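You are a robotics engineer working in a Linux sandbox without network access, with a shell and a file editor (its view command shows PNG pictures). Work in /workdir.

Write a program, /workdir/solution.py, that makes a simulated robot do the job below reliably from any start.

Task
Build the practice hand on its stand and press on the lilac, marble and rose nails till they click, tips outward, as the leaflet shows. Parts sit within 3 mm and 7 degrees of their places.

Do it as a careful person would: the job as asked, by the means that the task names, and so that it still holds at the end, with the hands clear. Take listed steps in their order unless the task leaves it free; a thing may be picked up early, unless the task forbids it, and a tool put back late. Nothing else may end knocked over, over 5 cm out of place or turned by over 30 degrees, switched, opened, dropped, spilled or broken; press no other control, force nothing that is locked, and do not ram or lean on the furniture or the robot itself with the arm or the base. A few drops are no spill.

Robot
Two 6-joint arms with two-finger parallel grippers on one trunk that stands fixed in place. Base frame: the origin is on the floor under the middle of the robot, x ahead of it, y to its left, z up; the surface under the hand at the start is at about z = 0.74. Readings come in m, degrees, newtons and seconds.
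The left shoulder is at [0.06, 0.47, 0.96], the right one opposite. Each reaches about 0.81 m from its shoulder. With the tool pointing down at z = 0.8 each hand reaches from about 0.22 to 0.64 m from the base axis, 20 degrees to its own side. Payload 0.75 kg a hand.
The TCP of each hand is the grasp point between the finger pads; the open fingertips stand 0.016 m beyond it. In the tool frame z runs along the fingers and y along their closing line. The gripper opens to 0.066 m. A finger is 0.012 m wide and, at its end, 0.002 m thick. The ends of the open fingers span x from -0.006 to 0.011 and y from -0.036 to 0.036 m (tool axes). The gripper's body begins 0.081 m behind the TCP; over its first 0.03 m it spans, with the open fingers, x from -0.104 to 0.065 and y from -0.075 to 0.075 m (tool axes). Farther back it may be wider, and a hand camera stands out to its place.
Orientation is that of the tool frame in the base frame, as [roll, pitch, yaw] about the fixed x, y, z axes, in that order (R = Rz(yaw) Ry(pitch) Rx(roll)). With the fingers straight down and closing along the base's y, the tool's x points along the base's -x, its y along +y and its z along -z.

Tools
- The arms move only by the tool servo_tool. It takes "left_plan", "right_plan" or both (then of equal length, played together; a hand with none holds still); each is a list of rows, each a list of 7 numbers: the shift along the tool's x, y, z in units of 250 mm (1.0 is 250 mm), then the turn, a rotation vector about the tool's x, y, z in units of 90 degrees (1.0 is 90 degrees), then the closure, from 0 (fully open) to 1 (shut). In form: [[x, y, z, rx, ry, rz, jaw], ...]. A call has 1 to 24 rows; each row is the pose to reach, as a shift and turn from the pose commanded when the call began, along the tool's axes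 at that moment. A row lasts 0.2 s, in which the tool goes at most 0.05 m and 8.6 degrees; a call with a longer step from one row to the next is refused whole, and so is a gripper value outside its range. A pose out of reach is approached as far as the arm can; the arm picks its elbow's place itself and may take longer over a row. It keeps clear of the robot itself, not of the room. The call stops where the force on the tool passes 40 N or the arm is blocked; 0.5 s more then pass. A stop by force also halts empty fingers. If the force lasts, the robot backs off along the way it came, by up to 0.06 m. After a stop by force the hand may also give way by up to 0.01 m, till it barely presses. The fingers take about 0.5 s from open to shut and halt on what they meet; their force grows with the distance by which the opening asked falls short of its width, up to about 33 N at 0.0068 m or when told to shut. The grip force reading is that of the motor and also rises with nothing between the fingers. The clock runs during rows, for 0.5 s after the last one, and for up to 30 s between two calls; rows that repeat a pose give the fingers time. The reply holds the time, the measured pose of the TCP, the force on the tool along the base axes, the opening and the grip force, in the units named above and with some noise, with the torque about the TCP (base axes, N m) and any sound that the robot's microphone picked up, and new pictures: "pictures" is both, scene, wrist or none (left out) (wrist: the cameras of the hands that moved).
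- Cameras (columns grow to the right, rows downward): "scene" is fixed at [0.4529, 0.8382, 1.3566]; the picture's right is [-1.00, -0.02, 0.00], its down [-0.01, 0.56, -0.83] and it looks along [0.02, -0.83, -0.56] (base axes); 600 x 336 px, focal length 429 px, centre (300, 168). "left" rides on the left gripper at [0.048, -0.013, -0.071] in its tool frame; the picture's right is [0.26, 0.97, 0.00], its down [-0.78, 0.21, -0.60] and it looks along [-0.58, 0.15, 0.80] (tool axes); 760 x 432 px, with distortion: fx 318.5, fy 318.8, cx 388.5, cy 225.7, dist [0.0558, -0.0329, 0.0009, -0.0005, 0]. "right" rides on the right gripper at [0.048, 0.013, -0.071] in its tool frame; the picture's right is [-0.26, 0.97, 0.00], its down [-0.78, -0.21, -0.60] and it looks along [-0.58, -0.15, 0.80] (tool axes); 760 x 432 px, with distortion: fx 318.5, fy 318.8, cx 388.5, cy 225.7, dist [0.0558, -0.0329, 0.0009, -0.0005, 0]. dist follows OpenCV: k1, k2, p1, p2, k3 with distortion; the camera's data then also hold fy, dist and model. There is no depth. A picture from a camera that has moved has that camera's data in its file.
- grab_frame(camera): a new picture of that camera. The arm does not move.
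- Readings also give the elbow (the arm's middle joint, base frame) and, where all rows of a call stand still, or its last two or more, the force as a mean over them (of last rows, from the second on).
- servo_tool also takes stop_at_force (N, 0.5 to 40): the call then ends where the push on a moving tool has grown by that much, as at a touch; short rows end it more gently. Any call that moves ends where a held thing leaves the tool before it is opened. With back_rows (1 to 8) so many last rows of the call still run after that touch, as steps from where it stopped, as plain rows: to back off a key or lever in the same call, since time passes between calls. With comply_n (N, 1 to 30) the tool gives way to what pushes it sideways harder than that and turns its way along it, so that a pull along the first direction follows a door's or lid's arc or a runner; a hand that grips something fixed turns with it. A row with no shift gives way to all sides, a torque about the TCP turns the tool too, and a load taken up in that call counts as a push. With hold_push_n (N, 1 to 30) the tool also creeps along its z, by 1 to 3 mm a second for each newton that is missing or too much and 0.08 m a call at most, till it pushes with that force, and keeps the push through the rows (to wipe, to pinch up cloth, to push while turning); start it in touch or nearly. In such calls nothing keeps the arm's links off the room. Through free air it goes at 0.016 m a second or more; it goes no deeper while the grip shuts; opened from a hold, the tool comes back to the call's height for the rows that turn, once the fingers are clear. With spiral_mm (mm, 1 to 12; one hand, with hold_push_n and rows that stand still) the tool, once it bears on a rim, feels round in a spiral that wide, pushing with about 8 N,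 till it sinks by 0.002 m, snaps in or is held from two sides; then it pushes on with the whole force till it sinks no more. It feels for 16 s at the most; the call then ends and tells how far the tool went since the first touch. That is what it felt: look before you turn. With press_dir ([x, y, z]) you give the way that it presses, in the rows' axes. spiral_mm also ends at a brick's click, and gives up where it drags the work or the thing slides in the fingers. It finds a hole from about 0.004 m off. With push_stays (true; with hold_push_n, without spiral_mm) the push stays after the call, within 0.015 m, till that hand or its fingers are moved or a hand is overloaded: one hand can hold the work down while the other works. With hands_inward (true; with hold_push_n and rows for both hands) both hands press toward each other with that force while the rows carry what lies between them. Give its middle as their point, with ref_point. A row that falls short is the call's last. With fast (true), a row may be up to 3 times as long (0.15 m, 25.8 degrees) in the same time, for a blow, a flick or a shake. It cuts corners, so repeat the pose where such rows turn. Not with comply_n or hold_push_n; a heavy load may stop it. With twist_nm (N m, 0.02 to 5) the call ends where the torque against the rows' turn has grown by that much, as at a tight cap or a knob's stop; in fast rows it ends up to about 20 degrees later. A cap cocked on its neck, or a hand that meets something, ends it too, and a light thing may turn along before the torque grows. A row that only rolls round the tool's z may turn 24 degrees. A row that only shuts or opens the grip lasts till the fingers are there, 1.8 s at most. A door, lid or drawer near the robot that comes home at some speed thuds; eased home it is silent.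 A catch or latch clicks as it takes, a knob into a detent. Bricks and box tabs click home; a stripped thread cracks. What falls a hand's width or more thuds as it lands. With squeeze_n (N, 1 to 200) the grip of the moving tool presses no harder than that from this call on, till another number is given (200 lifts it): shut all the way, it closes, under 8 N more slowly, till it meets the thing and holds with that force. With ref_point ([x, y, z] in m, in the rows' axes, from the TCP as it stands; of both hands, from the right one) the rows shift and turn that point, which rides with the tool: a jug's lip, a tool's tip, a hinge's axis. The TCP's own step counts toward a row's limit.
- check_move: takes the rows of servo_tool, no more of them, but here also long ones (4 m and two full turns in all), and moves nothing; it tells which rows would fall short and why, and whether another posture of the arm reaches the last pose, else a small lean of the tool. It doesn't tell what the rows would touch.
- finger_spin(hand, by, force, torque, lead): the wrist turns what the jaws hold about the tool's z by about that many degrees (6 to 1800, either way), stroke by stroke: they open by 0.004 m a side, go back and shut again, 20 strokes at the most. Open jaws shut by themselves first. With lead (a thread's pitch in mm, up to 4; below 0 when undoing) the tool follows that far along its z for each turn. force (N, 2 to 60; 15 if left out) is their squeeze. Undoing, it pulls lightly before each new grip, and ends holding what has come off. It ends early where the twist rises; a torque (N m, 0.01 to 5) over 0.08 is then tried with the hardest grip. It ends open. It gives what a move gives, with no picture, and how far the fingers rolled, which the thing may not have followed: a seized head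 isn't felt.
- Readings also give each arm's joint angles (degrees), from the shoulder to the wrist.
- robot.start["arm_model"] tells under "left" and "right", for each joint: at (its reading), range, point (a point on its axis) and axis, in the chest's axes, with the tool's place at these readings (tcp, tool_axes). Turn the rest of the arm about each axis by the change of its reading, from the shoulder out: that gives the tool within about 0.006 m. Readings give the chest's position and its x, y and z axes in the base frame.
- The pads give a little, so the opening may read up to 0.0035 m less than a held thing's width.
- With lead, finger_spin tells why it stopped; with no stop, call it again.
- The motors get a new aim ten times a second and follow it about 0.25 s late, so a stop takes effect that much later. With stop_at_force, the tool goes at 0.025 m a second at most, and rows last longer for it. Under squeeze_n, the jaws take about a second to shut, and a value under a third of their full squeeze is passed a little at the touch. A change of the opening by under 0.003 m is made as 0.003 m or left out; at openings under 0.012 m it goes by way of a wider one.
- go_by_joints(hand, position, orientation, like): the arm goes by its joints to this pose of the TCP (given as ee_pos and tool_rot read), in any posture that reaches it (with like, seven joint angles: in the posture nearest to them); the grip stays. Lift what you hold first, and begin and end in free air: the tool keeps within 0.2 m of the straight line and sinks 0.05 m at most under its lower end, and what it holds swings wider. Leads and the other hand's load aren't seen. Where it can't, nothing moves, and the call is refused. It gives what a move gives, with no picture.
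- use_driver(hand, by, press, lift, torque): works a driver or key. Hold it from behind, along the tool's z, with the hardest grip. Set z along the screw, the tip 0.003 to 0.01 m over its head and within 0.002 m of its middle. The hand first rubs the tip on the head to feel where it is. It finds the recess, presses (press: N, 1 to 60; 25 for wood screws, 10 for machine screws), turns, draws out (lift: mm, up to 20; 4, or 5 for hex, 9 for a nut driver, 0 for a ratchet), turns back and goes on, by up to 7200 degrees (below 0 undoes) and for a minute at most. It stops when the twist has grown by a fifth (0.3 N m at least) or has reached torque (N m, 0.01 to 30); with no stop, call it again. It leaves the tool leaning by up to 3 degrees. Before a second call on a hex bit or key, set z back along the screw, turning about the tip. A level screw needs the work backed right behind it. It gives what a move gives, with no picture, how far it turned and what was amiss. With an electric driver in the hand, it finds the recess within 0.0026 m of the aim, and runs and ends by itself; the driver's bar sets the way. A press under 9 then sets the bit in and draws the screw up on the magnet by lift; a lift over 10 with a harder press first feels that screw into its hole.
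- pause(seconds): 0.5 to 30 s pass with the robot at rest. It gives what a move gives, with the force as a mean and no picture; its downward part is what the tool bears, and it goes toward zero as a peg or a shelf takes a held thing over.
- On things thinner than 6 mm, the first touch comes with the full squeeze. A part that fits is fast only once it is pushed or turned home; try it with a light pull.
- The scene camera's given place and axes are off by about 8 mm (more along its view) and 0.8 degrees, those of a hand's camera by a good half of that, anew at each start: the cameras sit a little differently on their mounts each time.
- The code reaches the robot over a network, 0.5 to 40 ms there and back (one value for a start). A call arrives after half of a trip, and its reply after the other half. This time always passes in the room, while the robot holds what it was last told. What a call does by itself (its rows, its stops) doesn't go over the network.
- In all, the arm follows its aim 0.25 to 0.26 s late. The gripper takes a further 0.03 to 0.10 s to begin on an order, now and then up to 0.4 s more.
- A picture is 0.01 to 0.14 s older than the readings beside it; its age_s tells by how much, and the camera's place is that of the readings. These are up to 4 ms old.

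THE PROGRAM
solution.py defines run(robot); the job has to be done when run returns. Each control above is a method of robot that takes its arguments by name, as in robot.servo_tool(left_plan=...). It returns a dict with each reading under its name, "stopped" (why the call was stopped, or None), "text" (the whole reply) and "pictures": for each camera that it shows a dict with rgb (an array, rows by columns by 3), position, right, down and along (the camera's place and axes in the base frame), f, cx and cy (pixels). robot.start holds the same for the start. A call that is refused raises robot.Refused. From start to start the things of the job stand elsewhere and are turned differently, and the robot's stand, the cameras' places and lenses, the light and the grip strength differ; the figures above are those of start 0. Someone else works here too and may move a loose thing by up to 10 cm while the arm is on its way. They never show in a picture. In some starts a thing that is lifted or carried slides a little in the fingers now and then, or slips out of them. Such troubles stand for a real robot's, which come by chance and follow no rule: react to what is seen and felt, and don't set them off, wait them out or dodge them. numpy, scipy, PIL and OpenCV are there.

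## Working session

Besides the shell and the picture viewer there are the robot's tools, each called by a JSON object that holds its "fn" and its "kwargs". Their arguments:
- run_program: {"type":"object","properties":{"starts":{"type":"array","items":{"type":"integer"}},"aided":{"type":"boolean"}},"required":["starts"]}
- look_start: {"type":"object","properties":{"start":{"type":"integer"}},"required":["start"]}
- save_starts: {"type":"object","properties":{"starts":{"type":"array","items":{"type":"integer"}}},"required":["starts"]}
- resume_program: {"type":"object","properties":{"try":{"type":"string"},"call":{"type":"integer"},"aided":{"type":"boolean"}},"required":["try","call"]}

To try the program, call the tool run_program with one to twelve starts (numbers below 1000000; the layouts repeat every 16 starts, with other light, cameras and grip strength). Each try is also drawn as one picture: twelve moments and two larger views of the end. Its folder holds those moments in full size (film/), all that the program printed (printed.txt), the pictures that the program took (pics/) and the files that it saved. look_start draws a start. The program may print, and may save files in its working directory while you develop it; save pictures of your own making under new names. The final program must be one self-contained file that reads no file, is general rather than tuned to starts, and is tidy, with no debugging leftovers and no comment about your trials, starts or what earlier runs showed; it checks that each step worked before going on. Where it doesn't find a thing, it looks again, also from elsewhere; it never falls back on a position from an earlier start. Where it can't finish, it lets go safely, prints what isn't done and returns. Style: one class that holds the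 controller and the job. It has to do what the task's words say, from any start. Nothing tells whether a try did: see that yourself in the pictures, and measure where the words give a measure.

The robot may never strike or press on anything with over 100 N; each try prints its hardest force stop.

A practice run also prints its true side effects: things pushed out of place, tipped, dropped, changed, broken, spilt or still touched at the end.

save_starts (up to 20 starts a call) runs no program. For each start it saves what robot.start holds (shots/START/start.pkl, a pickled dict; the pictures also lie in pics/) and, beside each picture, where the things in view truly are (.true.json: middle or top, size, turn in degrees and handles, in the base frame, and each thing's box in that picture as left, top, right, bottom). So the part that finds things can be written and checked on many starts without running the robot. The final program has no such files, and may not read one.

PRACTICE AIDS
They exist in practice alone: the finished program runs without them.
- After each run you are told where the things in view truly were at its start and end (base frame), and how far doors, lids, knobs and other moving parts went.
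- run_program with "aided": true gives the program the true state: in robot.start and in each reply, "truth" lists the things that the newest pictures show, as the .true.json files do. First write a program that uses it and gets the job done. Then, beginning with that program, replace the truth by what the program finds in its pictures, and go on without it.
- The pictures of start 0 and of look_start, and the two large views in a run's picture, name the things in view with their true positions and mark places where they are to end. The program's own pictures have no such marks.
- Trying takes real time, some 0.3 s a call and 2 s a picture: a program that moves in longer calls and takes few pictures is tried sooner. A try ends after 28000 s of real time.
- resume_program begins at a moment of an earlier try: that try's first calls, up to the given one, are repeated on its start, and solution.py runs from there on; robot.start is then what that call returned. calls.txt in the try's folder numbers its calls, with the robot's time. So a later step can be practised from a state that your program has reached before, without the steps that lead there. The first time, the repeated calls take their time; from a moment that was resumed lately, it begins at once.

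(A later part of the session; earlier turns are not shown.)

```bash
cd /workdir && cat src/a_base.py src/b1_shapes.py src/b3_kinds.py
```

```text
"""Builds the practice hand on its stand and presses the five nails on."""
from itertools import combinations, product
from operator import attrgetter
from types import SimpleNamespace as Bag

import cv2
import numpy as np
from numpy.linalg import inv, norm, solve
from scipy.spatial import ConvexHull
from scipy.spatial.distance import cdist
from scipy.spatial.transform import Rotation
from scipy.special import expit

MM = 0.001
DEG = np.pi / 180
TABLE = 0.74


# ---------------------------------------------------------------- poses

def pose(place=(0, 0, 0), turn=None):
    T = np.eye(4)
    T[:3, 3] = place
    if turn is not None:
        T[:3, :3] = turn
    return T


def shift(x=0.0, y=0.0, z=0.0):
    """A shift given in millimetres."""
    return pose(np.array([x, y, z]) * MM)


def rotation(vector):
    return cv2.Rodrigues(np.array(vector, float))[0]


def spin(axis, degrees):
    return pose(turn=rotation(np.eye(3)['xyz'.index(axis)] * degrees * DEG))


def from_twist(v):
    return pose(v[:3], rotation(v[3:]))


def to_twist(T):
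    return np.r_[T[:3, 3], Rotation.from_matrix(T[:3, :3]).as_rotvec()]


def adjoint(T):
    """Carries a twist from the frame T into the frame that T is given in."""
    R = T[:3, :3]
    return np.block([[R, np.cross(T[:3, 3], R.T).T], [np.zeros((3, 3)), R]])


def apply(T, points):
    return np.asarray(points) @ T[:3, :3].T + T[:3, 3]


def heading(T):
    return np.degrees(np.arctan2(T[1, 0], T[0, 0]))


def above(T, mm):
    return shift(z=mm) @ T


def spread(mm, degrees):
    """Standard deviations of a twist from millimetres and degrees."""
    return np.r_[np.broadcast_to(mm, 3) * MM, np.broadcast_to(degrees, 3) * DEG]


DOWN = spin('y', 180)
# ---------------------------------------------------------------- shapes (mm)

SKIN, WHITE, BOARD, PURPLE, ROSE, PALE, WOOD, GREY, DARK, HIDDEN = range(10)


def shape(*solids):
    """A body made of convex solids, each given as (corner points, tone)."""
    planes, first, edges, normals, owner, corners = [], [], [], [], [], []
    for k, (points, _) in enumerate(solids):
        points = np.asarray(points, float)
        hull = ConvexHull(points)
        faces, face = np.unique(hull.equations.round(5), axis=0, return_inverse=True)
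        face = face.ravel()
        for a, (triangle, others) in enumerate(zip(hull.simplices, hull.neighbors)):
            for j, b in enumerate(others):
                if a < b and face[a] != face[b]:
                    edges.append(points[np.delete(triangle, j)] * MM)
                    normals.append(faces[[face[a], face[b]], :3])
                    owner.append(k)
        first.append(sum(map(len, planes)))
        planes.append(faces * [1, 1, 1, MM])
        corners.append(points[hull.vertices] * MM)
    points = np.vstack(corners)
    centre = (points.min(0) + points.max(0)) / 2
    return Bag(planes=np.vstack(planes), first=np.array(first), edges=np.array(edges), normals=np.array(normals),
               owner=np.array(owner), corners=corners, middles=np.array([c.mean(0) for c in corners]),
               tones=np.array([tone for _, tone in solids]), points=points, centre=centre,
               radius=norm(points - centre, axis=1).max())


def box(x, y, z):
    return np.array(list(product(x, y, z)), float)


def prism(outline, *heights):
    return np.array([(x, y, z) for x, y in outline for z in heights], float)


def peg(x, y, half_x, half_y, low, high, chamfer, depth=None):
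    return np.vstack([box((-half_x, half_x), (-half_y, half_y), (low, high - (depth or chamfer))),
                      box((chamfer - half_x, half_x - chamfer), (chamfer - half_y, half_y - chamfer), (high,))]) + (x, y, 0)


def stand_shape():
    post = [(58 + 6.2 * np.cos(a), -6.5 + 6.2 * np.sin(a)) for a in np.arange(12) * np.pi / 6]
    return shape((peg(0, 0, 90, 100, 8.1, 10, 1.8), WHITE), (box((-90, 90), (-100, 100), (0, 8.1)), HIDDEN),
                 (peg(-10, 26.6, 23.9, 38.9, 10, 24, 1.8), WHITE), (prism(post, 10, 27), WHITE),
                 (peg(-10, 21, 7, 18, 24, 38, 2, 3.3), GREY), *[(peg(x, -70.2, 4, 4, 10, 17.8, 1.6, 2.4), GREY) for x in (-40, 20)])


def cradle_shape():
    def arc(radii, angles):
        return [(r * np.sin(a * DEG), 120 - r * np.cos(a * DEG)) for r in radii for a in angles]

    joints = np.linspace(-29.45, 29.45, 9)
    return shape(*[(prism(arc((114.2, 137.7), joints[k:k + 2]), 0.9, 17.2), PURPLE) for k in range(8)],
                 *[(prism(arc((116, 136), (a - 0.7, a + 0.7)), 16, 20), PURPLE) for a in (-27.8, -14, 0, 14, 27.8)])


def palm_shape():
    rim = np.array([(-26.45, 65.85), (27.65, 65.33), (27.16, 48.7), (29.16, 35.3), (47.25, 9.5), (55, -8.7),
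                    (40.06, -27.9), (41.95, -55.8), (22.3, -63.3), (0, -66.07), (-21.3, -63.3), (-41.6, -55.5),
                    (-43.36, -27.7), (-41.4, -0.6), (-35.7, 20.15), (-28.4, 35.4), (-26.2, 49.2)])
    pieces = [0, 1, 2, 16], [16, 2, 3, 15], [3, *range(6, 16)], [3, 4, 5, 6, 13]
    return shape(*[(np.vstack([prism(rim[k] * 0.88, 0), prism(rim[k], 4.2, 19.45), prism(rim[k] * 0.86, 24.1)]), SKIN)
                   for k in pieces])


def ring(y, half_width, bottom, top):
    """A cross-section between an ellipse and a rectangle."""
    angles = (np.arange(16) + 0.5) * np.pi / 8
    radius = 1.012 * (np.abs(np.cos(angles)) ** 2.8 + np.abs(np.sin(angles)) ** 2.8) ** (-1 / 2.8)
    return np.c_[half_width * radius * np.cos(angles), np.full(16, y), (top + bottom + (top - bottom) * radius * np.sin(angles)) / 2]


def finger_shape(length, half_width, half_height):
    """A finger along -y from the shoulder of its peg, nail bed up."""
    widths = *(half_width + np.array([0.5, 0, 0.5, -0.2])), 7.55
    tops = *(half_height + np.array([0.2, -0.4, 0.37])), 7.9, 7.0
    body = [ring(y, width, 0.15 - half_height, top) for y, width, top in zip(np.linspace(0, 19.8 - length, 5), widths, tops)]
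    bed = [ring(y - length, *section) for y, *section in ((21, 7.2, -7.8, 3.5), (9, 6.9, -7.1, 3.55), (3.5, 5.7, -4.4, 3.7), (0, 1.8, 1.1, 3.4))]
    return shape(*[(np.vstack(rings), SKIN) for rings in (body[:2], body[1:4], body[3:], bed)],
                 (peg(0, 0, 4.6, 4.6, 0, 17.5, 1.9, 2.9)[:, [0, 2, 1]], PALE))


def nail_shape(tone):
    """A nail with its tip at -y."""
    sections = (13.45, 3.9, 3.8), (12, 6.4, 4.5), (10, 7.25, 4.9), (1, 7.3, 5.3), (-6, 6.2, 4.5), (-10, 4.4, 3.6), (-13.45, 1.05, 1.8)
    arch = (1, 0), (0.98, 0.3), (0.85, 0.68), (0.45, 0.97)
    return shape(([(side * across * width, y, up * top) for y, width, top in sections for across, up in arch for side in (1, -1)], tone))


def jaw_shape(side, tone, margin):
    """A jaw with its inner face at y = 0."""
    blade = np.array([(8, 0, 16), (-1.9, 0, 16), (8, 1.75, 16), (-1.9, 1.75, 16),
                      (19, 5.6, -42), (19.7, 26.8, -42), (-22.6, 5.6, -42), (-22.6, 13, -42)])
    blade += margin * np.array([(1, -1, 1), (-1, -1, 1), (1, 1, 1), (-1, 1, 1), (1, -1, 0), (1, 1, 0), (-1, -1, 0), (-1, 1, 0)])
    root = [(15.5 + 13 * np.cos(a * DEG), y, 13 * np.sin(a * DEG) - 51.3) for a in range(-40, 101, 20) for y in (4.5, 33)]
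    root += [(-22, 4.5, -40), (-33, 5, -68), (-33, 33, -68)]
    return shape((blade * (1, side, 1), tone), (np.array(root) * (1, side, 1), HIDDEN))


JAWS = {side: jaw_shape(side, DARK, 0) for side in (1, -1)}
JAW_COVERS = {side: jaw_shape(side, HIDDEN, 0.6) for side in (1, -1)}


def cast(body, origin, rays):
    """Depth (in ray lengths) and tone of the first solid that each ray meets."""
    depth, tone = np.full(len(rays), np.inf), np.full(len(rays), -1)
    near = np.flatnonzero(norm(np.cross(rays, body.centre - origin), axis=1) < body.radius * norm(rays, axis=1))
    if len(near):
        slope = rays[near].astype(np.float32) @ body.planes[:, :3].T.astype(np.float32)
        slope[slope == 0] = 1e-12
        t = (-(body.planes[:, :3] @ origin + body.planes[:, 3])).astype(np.float32) / slope
        enter = np.maximum.reduceat(np.where(slope < 0, t, -np.inf), body.first, axis=1)
        leave = np.minimum.reduceat(np.where(slope > 0, t, np.inf), body.first, axis=1)
        enter[(enter > leave) | (leave < 0)] = np.inf
        depth[near], tone[near] = enter.min(1), body.tones[enter.argmin(1)]
    return depth, tone


def first_met(scene, rays):
    """Depth and tone of what rays from the camera meet in a scene of (body, pose in the camera frame)."""
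    depth, tone = np.full(len(rays), np.inf), np.full(len(rays), -1)
    for body, T in scene:
        back = inv(T)
        t, met = cast(body, back[:3, 3], rays @ back[:3, :3].T)
        tone = np.where(t < depth, met, tone)
        depth = np.minimum(t, depth)
    return depth, tone
# ---------------------------------------------------------------- the things

def kind_of(name, body, tones, grid, yaw_step, likeness, lies, doubt, variants=(), **more):
    """lies: height of the origin over the table (mm), first the likeliest; variants: poses that look much alike."""
    about = pose(body.centre)
    return Bag(name=name, body=body, tones=tones, grid=grid, yaw_step=yaw_step, likeness=likeness, lies=lies, doubt=doubt,
               variants=[about @ turn @ inv(about) for turn in variants], **more)


def finger_kind(name, length, half_width, half_height):
    return kind_of(name, finger_shape(length, half_width, half_height), ((SKIN, 0.75), (PALE, 0.25)), 2, 6, 0.45,
                   half_height + np.array([3, 0, 6, 10]), spread((8, 8, 4), (6, 6, 6)),
                   [spin('y', roll) for roll in (90, -90, 180)], group='finger', length=length, width=2 * half_width + 0.5)


def nail_kind(name, tone):
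    return kind_of(name, nail_shape(tone), ((tone, 1),), 1.5, 15, 0.55, np.array([18, 0, 6, 10]), spread((6, 6, 9), (4, 4, 12)),
                   [spin('z', 180)], group='nail', width=14.2)


FLAT = spread((12, 12, 0.2), (0.1, 0.1, 5))
STAND = kind_of('stand', stand_shape(), ((WHITE, 1),), 4, 5, 0.4, [0], FLAT, [spin('z', a) for a in (90, 180, 270)], group='stand', width=36)
CRADLE = kind_of('cradle bar', cradle_shape(), ((PURPLE, 1),), 3, 5, 0.5, np.array([4, 0, 6, 10]), spread((8, 8, 4), (7, 5, 6)),
                 [spin('z', 180)], group='cradle', width=23.5)
PALM = kind_of('palm', palm_shape(), ((SKIN, 1),), 3, 10, 0.5, np.array([5, 0, 6, 10]), spread((8, 8, 3), (3, 3, 9)),
               [spin('z', a) for a in range(30, 360, 30)], group='palm', width=53.5)
LONG = finger_kind('long finger', 84.25, 8.05, 8)
MEDIUM = finger_kind('medium finger', 74.15, 8.05, 8)
SHORT = finger_kind('short finger', 58.15, 7.33, 8)
THUMB = finger_kind('thumb', 56.2, 9.58, 8.95)
MARBLE, LILAC, ROSY = nail_kind('marble nail', PALE), nail_kind('lilac nail', PURPLE), nail_kind('rose nail', ROSE)
KINDS = STAND, CRADLE, PALM, LONG, MEDIUM, MEDIUM, SHORT, THUMB, MARBLE, MARBLE, LILAC, LILAC, ROSY


def kinds_like(kind):
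    return list({other.name: other for other in KINDS if other.group == kind.group}.values())
```

```bash
cd /workdir && cat src/b4_grips.py src/b5_steps.py src/c_head.py src/d_arm.py
```

```text
# ---------------------------------------------------------------- the gripper's shape and its grips (mm)

TIP = shift(3, 0, 16)
PAD_BEYOND_TIP = 1.7
SHALLOW = -1.5
WRIST = np.array([0, 0, -0.2])
# rail, jaw roots, motor, bracket, camera and wrist
BLOCKS = (((-20, 30), (-75, 75), (-104, -77)), ((-33, 30), (-45, 45), (-77, -45)), ((-35, 20), (-24, 24), (-140, -104)),
          ((-108, -35), (-26, 26), (-142, -96)), ((30, 66), (-27, 27), (-98, -70)), ((-36, 36), (-36, 36), (-220, -140)))
HOUSING = np.vstack([box(*(np.linspace(low, high, 2 + (high - low) // 26) for low, high in block)) for block in BLOCKS]) * MM
BLADE = np.array([(x, y, z) for z, left, right, inner, outer in
                  (np.array([16, -1.9, 8, 0, 1.75]) + share * np.array([-58, -20.7, 11.5, 5.6, 25]) for share in np.linspace(0, 1, 14) ** 2)
                  for x in np.linspace(left, right, 5) for y in (inner, outer)]) * MM


def jaw_points(width):
    return np.vstack([(BLADE + (0, width * MM / 2, 0)) * (1, side, 1) for side in (1, -1)])


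def lowest_corner(tool):
    """The point of the fingertips, in the tool frame, that first meets a level surface."""
    return apply(TIP, np.array([-5 * np.clip(tool[2, 0] / 0.15, -1, 1), 0, PAD_BEYOND_TIP]) * MM)


OTHER_HAND = shape(*[(box(*(np.add(span, (-8, 8)) for span in block)), DARK) for block in BLOCKS], (jaw_points(28) / MM, DARK))


def distance_to(body, points):
    """How far points, given in the body's frame, at least lie outside it."""
    return np.maximum.reduceat(points @ body.planes[:, :3].T + body.planes[:, 3], body.first, axis=1).min()


def grips_at(spots, watched=(0, 0, 0), askew=False):
    """Tool poses in a part's frame for spots (x, y, z of the fingertips, heading, cost), flipped and leant.

    A grip costs more if the camera faces away from the watched point. Askew grips only serve to bring a part nearer.
    """
    grips = []
    for (x, y, z, yaw, cost), flip, lean in product(spots, (0, 180), range(-48, 49, 8)):
        T = shift(x, y, z + 5 * abs(np.sin(lean * DEG))) @ spin('z', yaw + flip) @ spin('y', -lean) @ DOWN @ inv(TIP)
        blind = apply(inv(T), np.array(watched) * MM)[0] > 20 * MM
        grips.append(Bag(T=T, cost=cost + (lean / 20) ** 2 + 2 * blind, crowding=0, askew=askew, shallow=z == SHALLOW))
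    return grips


def grips_for(kind):
    if kind is STAND:
        return grips_at([(-10, 21, 28, 90, 0), (-10, 21, 28, 0, 0)], (-10, 21, 28))
    if kind is CRADLE:
        return grips_at([(126 * np.sin(a * DEG), 120 - 126 * np.cos(a * DEG), 5, a, (a / 8) ** 2) for a in (0, 7, -7, 14, -14)])
    if kind is PALM:
        return grips_at([(0.5, 51, 7, 90, 0)])
    if kind.group == 'nail':
        grips = grips_at([(0, 4, -1, 90, 0)], (0, 40, 0))
        for grip in grips:
            # leaning out over the nail's tip leaves room for the hand that holds the palm
            grip.crowding = np.clip(26 - np.arcsin(grip.T[1, 2]) / DEG, 0, 30) / 3
        return grips + grips_at([(0, 0, -1, 90 + a, 12) for a in (25, -25)], askew=True)
    spots = [(0, -y, z, 90, ((y - 28) / 12) ** 2 + cost) for y in np.arange(22, kind.length - 22, 9) for z, cost in ((-4, 0), (SHALLOW, 4))]
    return grips_at(spots, (0, 16, 0)) + grips_at([(0, -28, -4, 90 + a, abs(a) / 2) for a in (20, -20, 40, -40)], askew=True)


for _kind in KINDS:
    _kind.grips = grips_for(_kind)
PALM_HOLDS = grips_at([(x, y, 24.1 + PAD_BEYOND_TIP, yaw, 0) for yaw in range(0, 180, 20)
                       for x, y in ((0, -42), (20, -38), (-20, -38), (0, -22), (24, -14), (-20, -18), (0, 0))], (0, -15, 24))
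# ---------------------------------------------------------------- the leaflet's steps (mm)

def finger_seat(angle):
    return shift(0, 22.9, 12) @ spin('z', angle) @ shift(y=-88.3)


def nail_seat(finger):
    return shift(0, 4.6 - finger.length, 3.2)


NAIL_TOP = np.array([0, 3.5, 5.2]) * MM

# name, kind of part, what it goes on, its seat in the frame of that
STEPS = (
    ('cradle bar', CRADLE, 'stand', shift(-10, -68.2, 8.8)),
    ('palm', PALM, 'stand', shift(-10.3, 27.8, 23.0)),
    ('middle finger', LONG, 'palm', finger_seat(7)),
    ('index finger', MEDIUM, 'palm', finger_seat(21)),
    ('ring finger', MEDIUM, 'palm', finger_seat(-7)),
    ('little finger', SHORT, 'palm', finger_seat(-21)),
    ('thumb', THUMB, 'palm', shift(47.3, -18.6, 12) @ spin('z', 52)),
    ('middle nail', MARBLE, 'middle finger', nail_seat(LONG)),
    ('ring nail', MARBLE, 'ring finger', nail_seat(MEDIUM)),
    ('index nail', LILAC, 'index finger', nail_seat(MEDIUM)),
    ('little nail', LILAC, 'little finger', nail_seat(SHORT)),
    ('thumb nail', ROSY, 'thumb', nail_seat(THUMB)),
)

# out: the way that a part comes off; depth: how far it engages; point: where it engages; way: stations before the seat;
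# play: how loosely it sits
FITS = {
    'cradle': Bag(out=np.array([0, 0, 1]), depth=8.3, point=(0, 0, 0), way=((0, 0, 28), (0, 0, 13)), play=spread(0.4, 0.5)),
    'palm': Bag(out=np.array([0, 0, 1]), depth=14.5, point=(0, -7, 0), way=((0, 0, 34), (0, 0, 19)), play=spread(0.4, (0.5, 0.5, 1))),
    'finger': Bag(out=np.array([0, -1, 0]), depth=17.3, point=(0, 17, 0), way=((0, -25, 18), (0, -22, 3)),
                  play=spread((0.4, 2, 0.4), (0.5, 1.5, 1.5))),
    'nail': Bag(out=np.array([0, 0, 1]), depth=1, point=(0, 0, 0), way=((0, -2, 20), (0, -1, 7)), play=spread(1, 2)),
}
# ---------------------------------------------------------------- the robot

JOINTS = [0, 1, 3, 4, 5, 6]
REACH = 0.590
STIFFNESS = np.array([3, 3.3, 6.6, 0.4, 1.0, 0.14]) / DEG
JITTER = np.array([0.06, 0.14, 0.2, 0.17, 0.2, 0.15]) * DEG
WOBBLE = spread(0.5, 0.2)
ARM_SPREAD = np.r_[np.array([2, 1.5, 1.5, 3, 3, 3]) * DEG, spread(2, 0.5), 0.03, 0.03, 0.03, WOBBLE, spread(5, 0.5)]
MODEL_SPREAD = spread(0.1, 0.1)
TOUCH = 7
RELAY_COST = 8
SCORE = attrgetter('score')
# x, y on the arm's own side, distance, heading and pitch of the first looks
SURVEY = ((0.46, 0.03, 0.28, -45, 5), (0.44, 0.21, 0.30, 0, -20), (0.54, 0.21, 0.28, -10, -10),
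          (0.43, 0.29, 0.27, -75, -15), (0.45, 0.15, 0.26, 60, -10))
GROUPS = 'stand', 'palm', 'cradle', 'finger', 'nail'


class Setback(Exception):
    """A step did not work out and has to be begun again."""


class HandBuilder:
    def __init__(self, robot):
        self.robot = robot
        self.left, self.right = self.arms = self.make_arm('left', 1), self.make_arm('right', -1)
        self.things = [Bag(kind=kind, T=None, parent=None, last=None, seen=None, hit=0, best_hit=0, shown=0) for kind in KINDS]
        self.stand = self.things[0]
        end = 0
        for item, size in [(arm, len(ARM_SPREAD)) for arm in self.arms] + [(thing, 6) for thing in self.things]:
            item.slots = np.arange(end, end + size)
            end += size
        self.doubt = np.diag(np.r_[ARM_SPREAD, ARM_SPREAD, np.zeros(6 * len(KINDS))] ** 2)
        self.steps = {'stand': Bag(name='stand', thing=self.stand, on=None, done=True, failures=0)}
        for name, kind, on, seat in STEPS:
            self.steps[name] = Bag(name=name, kind=kind, on=self.steps[on], seat=seat, fit=FITS[kind.group],
                                   thing=None, done=False, failures=0)
        self.table_edge = self.leaflet = None
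        self.boards, self.posts = [], []
        self.clicks = 0
        self.take_readings(robot.start)
    # ------------------------------------------------------------ arm model

    def make_arm(self, name, side):
        start = self.robot.start
        model = start['arm_model'][name]
        chest = np.array(start['chest position'])
        axes = np.array(model['axis'])[JOINTS]
        tool = Rotation.from_matrix(np.array(model['tool_axes']).T).as_matrix()
        camera = Rotation.from_matrix(np.array([[0.2564 * side, 0.9666, 0], [-0.7757, 0.2058 * side, -0.5967],
                                                [-0.5765, 0.1529 * side, 0.8026]]).T).as_matrix()
        return Bag(name=name, side=side, at=np.array(model['at'])[JOINTS] * DEG,
                   limits=np.array(model['range'])[JOINTS] * DEG, points=np.array(model['point'])[JOINTS] + chest,
                   axes=axes / norm(axes, axis=1)[:, None], tool=pose(model['tcp'] + chest, tool),
                   mount=pose((0.0483, -0.0126 * side, -0.0708), camera), errors=np.zeros(len(ARM_SPREAD)),
                   q=None, aim=None, jaw=0.0, push=0, load=None, tint=None)

    def chain(self, arm, q):
        """The tool's pose as it is read at these joint angles, and its Jacobian in the base frame."""
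        T, axes, points = np.eye(4), [], []
        for axis, point, angle in zip(arm.axes, arm.points, q - arm.at):
            axes.append(T[:3, :3] @ axis)
            points.append(apply(T, point))
            R = rotation(axis * angle)
            T = T @ pose(point - R @ point, R)
        T = T @ arm.tool
        axes = np.array(axes)
        return T, np.vstack([np.cross(axes, T[:3, 3] - np.array(points)).T, axes.T])

    def leverage(self, T, J):
        """How far each joint lifts the weight of the hand."""
        return J[2] + np.cross(J[3:].T, -0.12 * T[:3, 2])[:, 2]

    def error_basis(self, T, J):
        """How joint offsets, a tool offset, sag and local play move the true tool, as twists in its own frame."""
        own = np.kron(np.eye(2), T[:3, :3].T) @ J
        return np.c_[own, np.eye(6), (own * self.leverage(T, J))[:, [1, 2, 4]], np.eye(6), np.zeros((6, 6))]

    def true_chain(self, arm, q):
        T, J = self.chain(arm, q)
        return T @ from_twist(self.error_basis(T, J) @ arm.errors), J

    def tool(self, arm):
        return self.true_chain(arm, arm.q)[0]

    def miss(self, T, goal):
        return np.r_[goal[:3, 3] - T[:3, 3], Rotation.from_matrix(goal[:3, :3] @ T[:3, :3].T).as_rotvec()]

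    def joints_for(self, arm, goal, seed=None):
        """Joint angles that bring the true tool to the goal, or None."""
        wrist = apply(goal, WRIST) - arm.points[1]
        if norm(wrist) > REACH + 0.012:
            return None
        q = seed
        if q is None:
            bearing = np.arctan2(wrist[1], wrist[0])
            bend = np.arccos(min(norm(wrist) / 0.606, 0.99))
            q = np.array([-arm.side * bearing, np.pi / 2 - bend, 2 * bend, 0, np.pi / 2 - bend, 0])
            q[5] = to_twist(inv(self.chain(arm, q)[0]) @ goal)[5] * np.sign(arm.axes[5] @ arm.tool[:3, 2])
        for _ in range(25):
            T, J = self.true_chain(arm, q)
            error = self.miss(T, goal)
            if norm(error) < 2e-5:
                break
            step = solve(J.T @ J + 1e-5 * np.eye(6), J.T @ error)
            q = q + step * min(1, 0.4 / np.abs(step).max())
        else:
            return None
        if seed is None:
            q[5] = (q[5] + np.pi) % (2 * np.pi) - np.pi
        inside = np.all((q > arm.limits[:, 0] + 4 * DEG) & (q < arm.limits[:, 1] - 4 * DEG))
        return q if inside and q[2] > 14 * DEG and q[4] > 10 * DEG else None

    def dead_band(self, arm, q):
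        """Middle and half width of the range of (command - angle) within which friction holds each joint."""
        lever = -self.leverage(*self.chain(arm, q))
        middle = np.array([0, -0.03 - 2.95 * lever[1], -1.1 * lever[2], 0, 0, 0])
        half = np.array([0.13, 0.45 + 1.42 * lever[1], 0.45, 0.2, 0.25, 0.15])
        return middle * DEG, half * DEG

    # ------------------------------------------------------------ arm motion

    def take_readings(self, reply):
        self.reply = reply
        self.clicks += any(line.startswith('heard') and ('snap' in line or 'click' in line) for line in reply['text'].splitlines())
        for arm in self.arms:
            read = pose(reply[arm.name + '_ee_pos'],
                        Rotation.from_euler('xyz', reply[arm.name + '_tool_rot'], degrees=True).as_matrix())
            q = np.array(reply[arm.name + '_joint angles'])[JOINTS] * DEG
            T, J = self.chain(arm, q)
            weight = spread(0.1, 0.04) ** -2
            q += solve(J.T * weight @ J + np.eye(6) / (0.05 * DEG) ** 2, J.T * weight @ self.miss(T, read))
            if arm.q is not None:
                self.forget_play(arm, np.exp(-norm(q - arm.q) / (40 * DEG)))
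            arm.q = q
            arm.width = reply[arm.name + '_gripper_width'] / MM
            if arm.aim is None:
                arm.aim = arm.q + self.dead_band(arm, arm.q)[0]

    def send(self, arm, aims, **options):
        """Commands joint angles, one row each."""
        back = inv(self.chain(arm, arm.aim)[0])
        scale = np.repeat([0.25, np.pi / 2], 3)
        rows = [[*map(float, to_twist(back @ self.chain(arm, q)[0]) / scale), float(arm.jaw)] for q in aims]
        reply = self.robot.servo_tool(**{arm.name + '_plan': rows}, **options)
        self.take_readings(reply)
        arm.aim = arm.q if reply['stopped'] else aims[-1]
        if arm.load and arm.jaw == 1 and (arm.width < 2 or 'left the tool' in (reply['stopped'] or '')):
            thing, arm.load = arm.load, None
            self.lose(thing)
            raise Setback(f'the {thing.kind.name} slipped out')
        if reply['stopped']:
            raise Setback(f'the {arm.name} hand was stopped')
        return reply

    def drive(self, arm, path):
        """Runs through joint angles, adding to each command what friction takes from it; notes if it then bears on something."""
        self.relax(arm)
        before, way = arm.q, np.zeros(6)
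        offset = arm.aim - arm.q - self.dead_band(arm, arm.q)[0]
        moved = np.abs(np.array(path) - arm.q).max(0) > 0.01 * DEG
        aims = []
        for q in path:
            way = np.where(np.abs(q - before) > 0.01 * DEG, np.sign(q - before), way)
            middle, half = self.dead_band(arm, q)
            if not aims:
                aims.append(arm.q + self.dead_band(arm, arm.q)[0] + offset + 0.8 * way * half)
            aims.append(q + middle + offset + way * half)
            before = q
        aims += [aims[-1]] * 2 + [before + middle + offset]
        aims = self.short_steps(arm, aims)
        while len(aims) > 24:
            self.send(arm, aims[:20])
            aims = aims[20:]
        push = self.send(arm, aims)[arm.name + '_ft_force'][2]
        if push > TOUCH:
            arm.push = push
        else:
            arm.aim = np.where(moved, arm.q + self.dead_band(arm, arm.q)[0], arm.aim)

    def short_steps(self, arm, aims):
        """Splits rows that would go farther than a row may."""
        rows, last = [], arm.aim
        for q in aims:
            step = self.miss(self.chain(arm, last)[0], self.chain(arm, q)[0])
            n = int(max(norm(step[:3]) / 0.046, norm(step[3:]) / (8 * DEG))) + 1
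            rows += [last + (q - last) * k / n for k in range(1, n + 1)]
            last = q
        return rows

    def straight(self, arm, q0, q1, step):
        """Joint angles along a straight line of the tool, in steps of so many millimetres."""
        T0, T1 = self.true_chain(arm, q0)[0], self.true_chain(arm, q1)[0]
        n = int(max(norm(T1[:3, 3] - T0[:3, 3]) / (step * MM), np.abs(q1 - q0).max() / (7 * DEG))) + 1
        path = []
        for share in np.arange(1, n) / n:
            q = q0 + (q1 - q0) * share
            T = self.true_chain(arm, q)[0]
            T[:3, 3] = T0[:3, 3] + (T1[:3, 3] - T0[:3, 3]) * share
            exact = self.joints_for(arm, T, q)
            path.append(q if exact is None else exact)
        return path + [q1]

    def move(self, arm, goal, step=6):
        """Moves the true tool straight to a pose."""
        q = self.joints_for(arm, goal, arm.q)
        if q is None:
            raise Setback('out of reach')
        self.drive(arm, self.straight(arm, arm.q, q, step))

    def settle(self, arm, goal, point=(0, 0, 0), within=(0.5, 0.5, 1.0), frame=np.eye(3), tries=12):
        """Brings a point that rides with the tool to its place, to so many millimetres along the frame's axes.

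        It goes no lower than where it touches something, and tells how far that is above the place (mm).
        """
        weight = 1 / spread(within, 1.5)
        turn = np.kron(np.eye(2), frame.T)
        raised = 0
        for _ in range(tries):
            if arm.push:
                self.relax(arm)
                raised = max(raised, (apply(self.tool(arm), point) - apply(goal, point))[2] / MM + 0.3)
            T, J = self.true_chain(arm, arm.q)
            error = self.miss(T, goal)
            error[:3] = apply(above(goal, raised), point) - apply(T, point)
            error = weight * (turn @ error)
            if np.abs(error).max() < 1:
                break
            J[:3] += np.cross(J[3:].T, T[:3, :3] @ point).T
            J = weight[:, None] * (turn @ J)
            options = []
            for count in range(1, 7):
                for chosen in map(list, combinations(range(6), count)):
                    step = np.zeros(6)
                    step[chosen] = np.linalg.lstsq(J[:, chosen], error, rcond=None)[0]
                    options.append((norm(error - J @ step) ** 2 + norm(J[:, chosen] * JITTER[chosen]) ** 2, step))
            left, step = min(options, key=lambda option: option[0])
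            if left > 0.9 * error @ error and np.abs(error).max() < 1.6:
                break
            self.drive(arm, [arm.q + step])
        return raised

    def press(self, arm, goal, point, force):
        """Bears down by so many newtons more with a point that rides with the tool, keeping it over its place."""
        T, J = self.true_chain(arm, arm.q)
        level = self.joints_for(arm, above(goal, (apply(T, point) - apply(goal, point))[2] / MM), arm.q)
        step = np.zeros(6) if level is None else 0.5 * (level - arm.q)
        kick = 0.5 * self.dead_band(arm, arm.q)[1] * np.sign(step) * (np.abs(step) > 0.05 * DEG)
        step += J.T @ np.r_[0, 0, -1, np.cross(T[:3, :3] @ point, (0, 0, -1))] * force / STIFFNESS
        reply = self.send(arm, [arm.aim + step * k / 3 + kick for k in (1, 2, 3, 3, 3)] + [arm.aim + step])
        arm.push = max(reply[arm.name + '_ft_force'][2], 1)

    def bear_down(self, arm, goal, force, till=lambda: False):
        """Lowers the fingertips over their place till they bear on something with this force, or till told."""
        point = lowest_corner(goal)
        for _ in range(6 + force // 3):
            if arm.push > force - 1.5 or till():
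                break
            self.press(arm, goal, point, np.clip(force - arm.push, 2, 3 if arm.push < 4 else 6))

    def relax(self, arm):
        """Takes a push off without moving."""
        if arm.push:
            arm.push, step = 0, arm.q + self.dead_band(arm, arm.q)[0] - arm.aim
            self.send(arm, self.short_steps(arm, [arm.aim + step * k / 4 for k in (1, 2, 3, 4)]))

    def set_jaws(self, arm, width):
        """Opens the jaws to so many millimetres; 0 grips."""
        jaw = float(np.clip(1 - width / 66, 0, 1))
        if jaw != arm.jaw:
            arm.jaw = jaw
            self.send(arm, [arm.aim])
            if width == 0:
                self.send(arm, [arm.aim] * 2)
```

```bash
cd /workdir && cat src/b2_pictures.py
```

```text
# ---------------------------------------------------------------- pictures

SHAPE_ERROR = 0.15 * MM


def project(view, points):
    """Pixels of points given in the camera frame; points out of sight fall far outside."""
    z = np.maximum(points[..., 2], 1e-4)
    x, y = points[..., 0] / z, points[..., 1] / z
    near = x * x + y * y < 2.5
    r = np.minimum(x * x + y * y, 2.5)
    k1, k2, p1, p2 = view.dist[:4]
    gain = 1 + k1 * r + k2 * r * r
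    u = x * gain + near * (2 * p1 * x * y + p2 * (r + 2 * x * x))
    v = y * gain + near * (2 * p2 * x * y + p1 * (r + 2 * y * y))
    return np.stack([u, v], -1) * view.focal + view.centre


def sample(image, pixels):
    pixels = np.clip(pixels, -99, 9999).astype(np.float32)
    return cv2.remap(image, pixels[..., 0], pixels[..., 1], cv2.INTER_LINEAR, borderMode=cv2.BORDER_REPLICATE)


def in_frame(view, pixels, margin=3):
    return np.all((pixels > margin) & (pixels < np.array(view.rgb.shape[1::-1]) - 1 - margin), axis=-1)


def colours(rgb):
    """Logarithmic brightness, red against green and blue against green."""
    log = np.log(cv2.GaussianBlur(rgb.astype(np.float32), (0, 0), 1.0) + 8)
    return log.mean(2), log[..., 0] - log[..., 1], log[..., 2] - log[..., 1]


def camera_tint(rgb):
    """The camera's colour cast, judged by the wooden table top."""
    light, u, v = colours(rgb)
    wood = (u - v > 0.25) & (u + v < 0.05) & (light > 4.3) & (rgb.max(2) < 245)
    if wood.mean() < 0.03:
        return 0.0, 0.0
    return np.clip([np.median(u[wood]) - 0.19, np.median(v[wood]) + 0.235], -0.08, 0.08).tolist()


def develop(picture, tint):
    """A picture with its lens data and, for each tone, a map of where it shows."""
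    light, u, v = colours(picture['rgb'])
    u, v = u - tint[0], v - tint[1]
    neutral = expit((v + 0.10) / 0.025) * expit((0.15 - u) / 0.025) * expit((0.07 - v + u) / 0.025)
    maps = {
        SKIN: expit((u + 1.05 * v - 0.02) / 0.02) * expit((u - 0.14) / 0.02) * expit(-v / 0.03) * expit((light - 3.7) / 0.12),
        WHITE: neutral * expit((light - 4.45) / 0.12),
        BOARD: expit((v - u - 0.07) / 0.03) * expit((0.03 - u) / 0.02),
        PURPLE: expit((u + v - 0.26) / 0.06) * expit((v - 0.5 * u - 0.02) / 0.04) * expit((u - 0.06) / 0.03),
        ROSE: expit((u + v - 0.42) / 0.06) * expit((0.5 * u - v) / 0.04),
        PALE: neutral * expit((light - 4.15) / 0.12),
        WOOD: ((np.abs(u - 0.19) < 0.07) & (np.abs(v + 0.235) < 0.09) & (light > 4.3)).astype(np.float32),
    }
    return Bag(rgb=cv2.GaussianBlur(picture['rgb'].astype(np.float32), (0, 0), 0.7), maps=maps,
               focal=np.array([picture['f'], picture.get('fy', picture['f'])]),
               centre=np.array([picture['cx'], picture['cy']]), dist=np.asarray(picture.get('dist', np.zeros(5))))


def outline(view, body, T, scene, gap=3.0):
    """Visible outline points of a body at T in the camera frame, and how a twist of it moves them in the picture."""
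    eye = inv(T)[:3, 3]
    facing = np.einsum('efk,ek->ef', body.normals, eye - body.edges[:, 0]) > 0
    rim = (facing[:, 0] != facing[:, 1]) & (body.tones[body.owner] != HIDDEN)
    ends, owner = body.edges[rim], body.owner[rim]
    seen = apply(T, ends)
    length = norm(np.diff(seen[..., :2] / np.maximum(seen[..., 2:], 0.03), axis=1)[:, 0], axis=1) * view.focal[0]
    total = np.r_[0, np.cumsum(np.minimum(length, 1500))]
    at = np.arange(gap / 2, total[-1], gap)
    e = np.searchsorted(total, at, side='right') - 1
    along = ends[e, 1] - ends[e, 0]
    points = ends[e, 0] + along * ((at - total[e]) / np.diff(total)[e])[:, None]
    out = np.cross(along, points - eye)
    out *= (np.sign(np.sum(out * (points - body.middles[owner[e]]), 1)) / norm(out, axis=1))[:, None]
    rays, tone = apply(T, points + 0.25 * MM * out), body.tones[owner[e]]
    pixels = project(view, apply(T, points))
    keep = np.isinf(first_met([(body, T)], rays)[0])
    whole = max(keep.sum(), 1)
    depth, behind = first_met(scene, rays)
    blends = (behind == tone) | (behind == HIDDEN) | (tone == PALE) & np.isin(behind, (WHITE, GREY))
    keep = in_frame(view, pixels) & (rays[:, 2] > 0.02) & ~blends & ((depth - 1) * norm(rays, axis=1) > -1.5 * MM)
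    points, along, rays, pixels, tone = (a[keep] for a in (points, along, rays, pixels, tone))
    moves = np.stack([project(view, apply(T, points + 1e-6 * axis)) - pixels for axis in np.eye(3)], 2) / 1e-6
    tangent = np.einsum('nik,nk->ni', moves, along)
    normal = tangent[:, ::-1] * [1, -1] / np.maximum(norm(tangent, axis=1), 1e-9)[:, None]
    normal *= np.sign(np.sum(normal * (project(view, rays) - pixels), 1))[:, None]
    moves = np.concatenate([moves, np.cross(points[:, None], moves)], 2)
    return Bag(points=points, pixels=pixels, normal=normal, tone=tone, shown=len(points) / whole,
               moves=moves, J=np.einsum('nik,ni->nk', moves, normal))


def shape_noise(rim):
    """How a model's errors and a picture's blur shift neighbouring outline points alike (square pixels)."""
    scale = norm(rim.J[:, :3], axis=1) * SHAPE_ERROR
    return np.outer(scale, scale) * np.exp(-0.5 * cdist(rim.points, rim.points, 'sqeuclidean') / 0.012 ** 2) + 0.25 ** 2


def find_edges(view, rim, reach):
    """For each outline point the edges met along its normal: offsets in pixels and how well each fits its tone."""
    steps = np.arange(-reach - 4, reach + 5)
    line = rim.pixels[:, None] + steps[None, :, None] * rim.normal[:, None]
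    side = rim.normal[:, None, ::-1] * [1.3, -1.3]
    rgb = (sample(view.rgb, line - side) + sample(view.rgb, line) + sample(view.rgb, line + side)) / 3
    n = len(steps)

    def window(a, start):
        return sum(a[:, 4 + k:n - 4 + k] for k in range(start, start + 3)) / 3

    fit = np.zeros((len(line), n - 8))
    light = np.log(rgb.mean(2) + 8)
    darker = window(light, 1) - window(light, -3)
    for tone in np.unique(rim.tone):
        rows = rim.tone == tone
        if tone in view.maps:
            member = sample(view.maps[tone], line[rows])
            inside = (window(member, -4) + window(member, -3)) / 2
            outside = (window(member, 1) + window(member, 2)) / 2
            fit[rows] = np.clip(1.4 * (inside - outside), 0, 1) ** 2
        elif tone == DARK:
            fit[rows] = np.clip(darker[rows] / 0.5, 0, 1) ** 2 * expit((window(light[rows], 1) - 4.25) / 0.06)
        else:
            fit[rows] = np.clip(darker[rows] / 0.15, 0, 1) ** 2
    change = rgb[:, 2:] - rgb[:, :-2]
    hue = np.outer(rim.tone == SKIN, (4, -8, 4)) + np.outer(rim.tone == PALE, (3, 0, -3))
    slope = np.hypot(norm(change, axis=2), np.einsum('nsk,nk->ns', change, hue))
    before, peak, after = slope[:, 2:-4], slope[:, 3:-3], slope[:, 4:-2]
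    offset = steps[4:-4] + np.clip(0.5 * (before - after) / np.minimum(before - 2 * peak + after, -1e-6), -0.5, 0.5)
    strongest = cv2.dilate(peak, np.ones((1, 7), np.uint8))
    fit *= (peak >= before) & (peak > after) & in_frame(view, line[:, 4:-4], 2)
    return offset, fit * (peak / np.maximum(strongest, 1e-6)) ** 2 * peak / (peak + 8)


def nearest_edge(offset, fit, expected, width):
    """The offset of the edge near where it is expected, and a weight from 0 to 1 for there being one."""
    weight = fit * np.exp(-0.5 * ((offset - expected[:, None]) / width) ** 2)
    total = weight.sum(1)
    return (weight * offset).sum(1) / np.maximum(total, 1e-9), total / (total + 0.12)


def search(view, bodies, covers, doubt):
    """Samples twists of the bodies widely for those at which their outlines best enclose their tones."""
    rims = [outline(view, body, T, bodies + covers, 6) for body, T in bodies]
    variances, axes = np.linalg.eigh(doubt)
    root = axes * np.sqrt(np.maximum(variances, 0))
    moves = np.vstack([rim.moves @ root[6 * k:6 * k + 6] for k, rim in enumerate(rims)])
    main = np.linalg.svd(moves.reshape(-1, len(doubt)), full_matrices=False)[2][:6].T
    pixels, normal, tones = (np.concatenate([getattr(rim, name) for rim in rims]) for name in ('pixels', 'normal', 'tone'))
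    maps = {tone: cv2.GaussianBlur(view.maps[tone], (0, 0), 2) for tone in set(tones) & set(view.maps)}
    dice = np.random.default_rng(0)
    draws = dice.normal(0, 1.5, (4000, 6))
    for _ in range(5):
        at = pixels + np.einsum('nik,dk->dni', moves @ main, draws, optimize=True)
        contrast = sum((sample(member, (at - 4 * normal)[:, tones == tone]) - sample(member, (at + 4 * normal)[:, tones == tone])).sum(1)
                       for tone, member in maps.items())
        best = draws[np.argsort(0.003 * np.sum(draws ** 2, 1) - contrast / len(tones))[:30]]
        draws = np.vstack([best, dice.choice(best, 800) + dice.multivariate_normal(np.zeros(6), 0.25 * np.cov(best.T), 800)])
    return (root @ main @ best[0]).reshape(-1, 6)


def align(view, bodies, covers, doubt, widely=False):
    """Fits (body, pose) pairs, whose twists have the joint covariance doubt, to the edges in a picture."""
    count = len(bodies)
    twists, reach = (search(view, bodies, covers, doubt), np.full(count, 10)) if widely else (np.zeros((count, 6)), None)
    for _ in range(6):
        placed = [(body, T @ from_twist(twist)) for (body, T), twist in zip(bodies, twists)]
        rims = [outline(view, body, T, placed + covers) for body, T in placed]
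        if reach is None:
            blocks = [doubt[6 * k:6 * k + 6, 6 * k:6 * k + 6] for k in range(count)]
            reach = np.array([np.sqrt(np.max(np.sum(rim.J @ block * rim.J, 1), initial=0)) for rim, block in zip(rims, blocks)])
            reach = np.clip(2 * reach + 2, 5, 40)
        edges = [find_edges(view, rim, int(far)) if len(rim.J) else None for rim, far in zip(rims, reach)]
        start, noises = twists.copy(), [shape_noise(rim) for rim in rims]
        for share in (0.5, 0.35, 0.25, 0.18):
            H, pull, hits = np.zeros((6 * count, 6 * count)), np.zeros((count, 6)), np.zeros(count)
            for k, rim in enumerate(rims):
                if edges[k]:
                    width = max(reach[k] * share, 0.9)
                    offset, weight = nearest_edge(*edges[k], rim.J @ (twists[k] - start[k]), width)
                    weighted = solve(noises[k] + np.diag((1.5 * width) ** 2 / (weight + 1e-6)), rim.J).T
                    H[6 * k:6 * k + 6, 6 * k:6 * k + 6] = weighted @ rim.J
                    pull[k], hits[k] = weighted @ (offset + rim.J @ start[k]), weight.mean()
            twists = (doubt @ solve(np.eye(6 * count) + H @ doubt, pull.ravel())).reshape(-1, 6)
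        if reach.max() <= 4:
            break
        reach = np.maximum(reach * 0.5, 4)
    score = np.average(hits, weights=[len(rim.J) ** 0.5 + 1e-6 for rim in rims])
    return Bag(twists=twists, H=H, pull=pull.ravel(), hits=hits, rims=rims, score=score)


def stencil(body, tone, yaw, grid, cells):
    """A body seen from above on a grid: +1 where it has the tone, and as much below 0 in a band around that."""
    mask = np.zeros((2 * cells + 1,) * 2, np.uint8)
    for corners in (c for c, own in zip(body.corners, body.tones) if own == tone):
        hull = cv2.convexHull((apply(spin('z', yaw), corners - body.centre)[:, :2] / grid + cells).astype(np.float32))
        cv2.fillConvexPoly(mask, np.round(hull * 8).astype(np.int32), 1, shift=3)
    mask = cv2.erode(mask, np.ones((2, 2), np.uint8)) if mask.sum() > 60 else mask
    band = cv2.dilate(mask, np.ones((9, 9), np.uint8)) - cv2.dilate(mask, np.ones((3, 3), np.uint8))
    return (mask / mask.sum() - band / band.sum()).astype(np.float32)


def candidates(view, camera, scene, kind, most, leaflet):
    """Poses on the table at which a picture looks like a thing of this kind, leaving out what the scene explains."""
    body, grid = kind.body, kind.grid * MM
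    height = TABLE + kind.lies[0] * MM
    xs, ys = np.arange(0.2, 0.78, grid), np.arange(-0.52, 0.52, grid)
    rays = apply(inv(camera), np.stack(np.broadcast_arrays(xs[None], ys[:, None], height + body.centre[2]), -1))
    pixels = project(view, rays)
    free = in_frame(view, pixels) & (norm(rays, axis=2) < 0.5)
    if leaflet is not None:
        free &= (xs[None] < leaflet[0] + 0.03) | (np.abs(ys[:, None] - leaflet[1]) > 0.26)
    depth, met = first_met(scene, rays[free])
    free[free] = depth > 0.995
    layers = [(tone, share, ((sample(view.maps[tone], pixels) - 0.5) * free).astype(np.float32)) for tone, share in kind.tones]
    rows, columns = np.nonzero(cv2.blur(layers[0][2], (5, 5)) > 0.25)
    if not len(rows):
        return []
    cells = int(body.radius / grid) + 5
    y0, x0 = max(rows.min() - cells, 0), max(columns.min() - cells, 0)
    window = np.s_[y0:rows.max() + cells, x0:columns.max() + cells]
    yaws = np.arange(0, 360, kind.yaw_step)
    scores = np.array([sum(share * cv2.filter2D(layer[window], -1, stencil(body, tone, yaw, grid, cells),
                                                borderType=cv2.BORDER_CONSTANT) for tone, share, layer in layers) for yaw in yaws])
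    best, found = scores.max(0), []
    while len(found) < most and best.max() > kind.likeness:
        row, column = np.unravel_index(best.argmax(), best.shape)
        T = pose((xs[x0 + column], ys[y0 + row], height)) @ spin('z', yaws[scores[:, row, column].argmax()])
        found.append(T @ pose(-body.centre * (1, 1, 0)))
        cv2.circle(best, (int(column), int(row)), int(0.7 * body.radius / grid), 0, -1)
    return found


def floor_votes(view, camera, scene, floor):
    """Where on a grid a picture shows the table top ending towards the robot, and where a board (+) or none (-)."""
    rays = apply(inv(camera), floor)
    pixels = project(view, rays)
    free = in_frame(view, pixels)
    free[free] = np.isinf(first_met(scene, rays[free])[0])
    log = np.log(sample(view.rgb, pixels) + 8)
    ends = np.roll(sample(view.maps[WOOD], pixels), -1, 0) * (norm(log - np.roll(log, 2, 0), axis=2) > 0.2)
    return np.array([ends * cv2.erode(free.astype(np.uint8), np.ones((7, 5), np.uint8)), free * (sample(view.maps[BOARD], pixels) - 0.3)])
```

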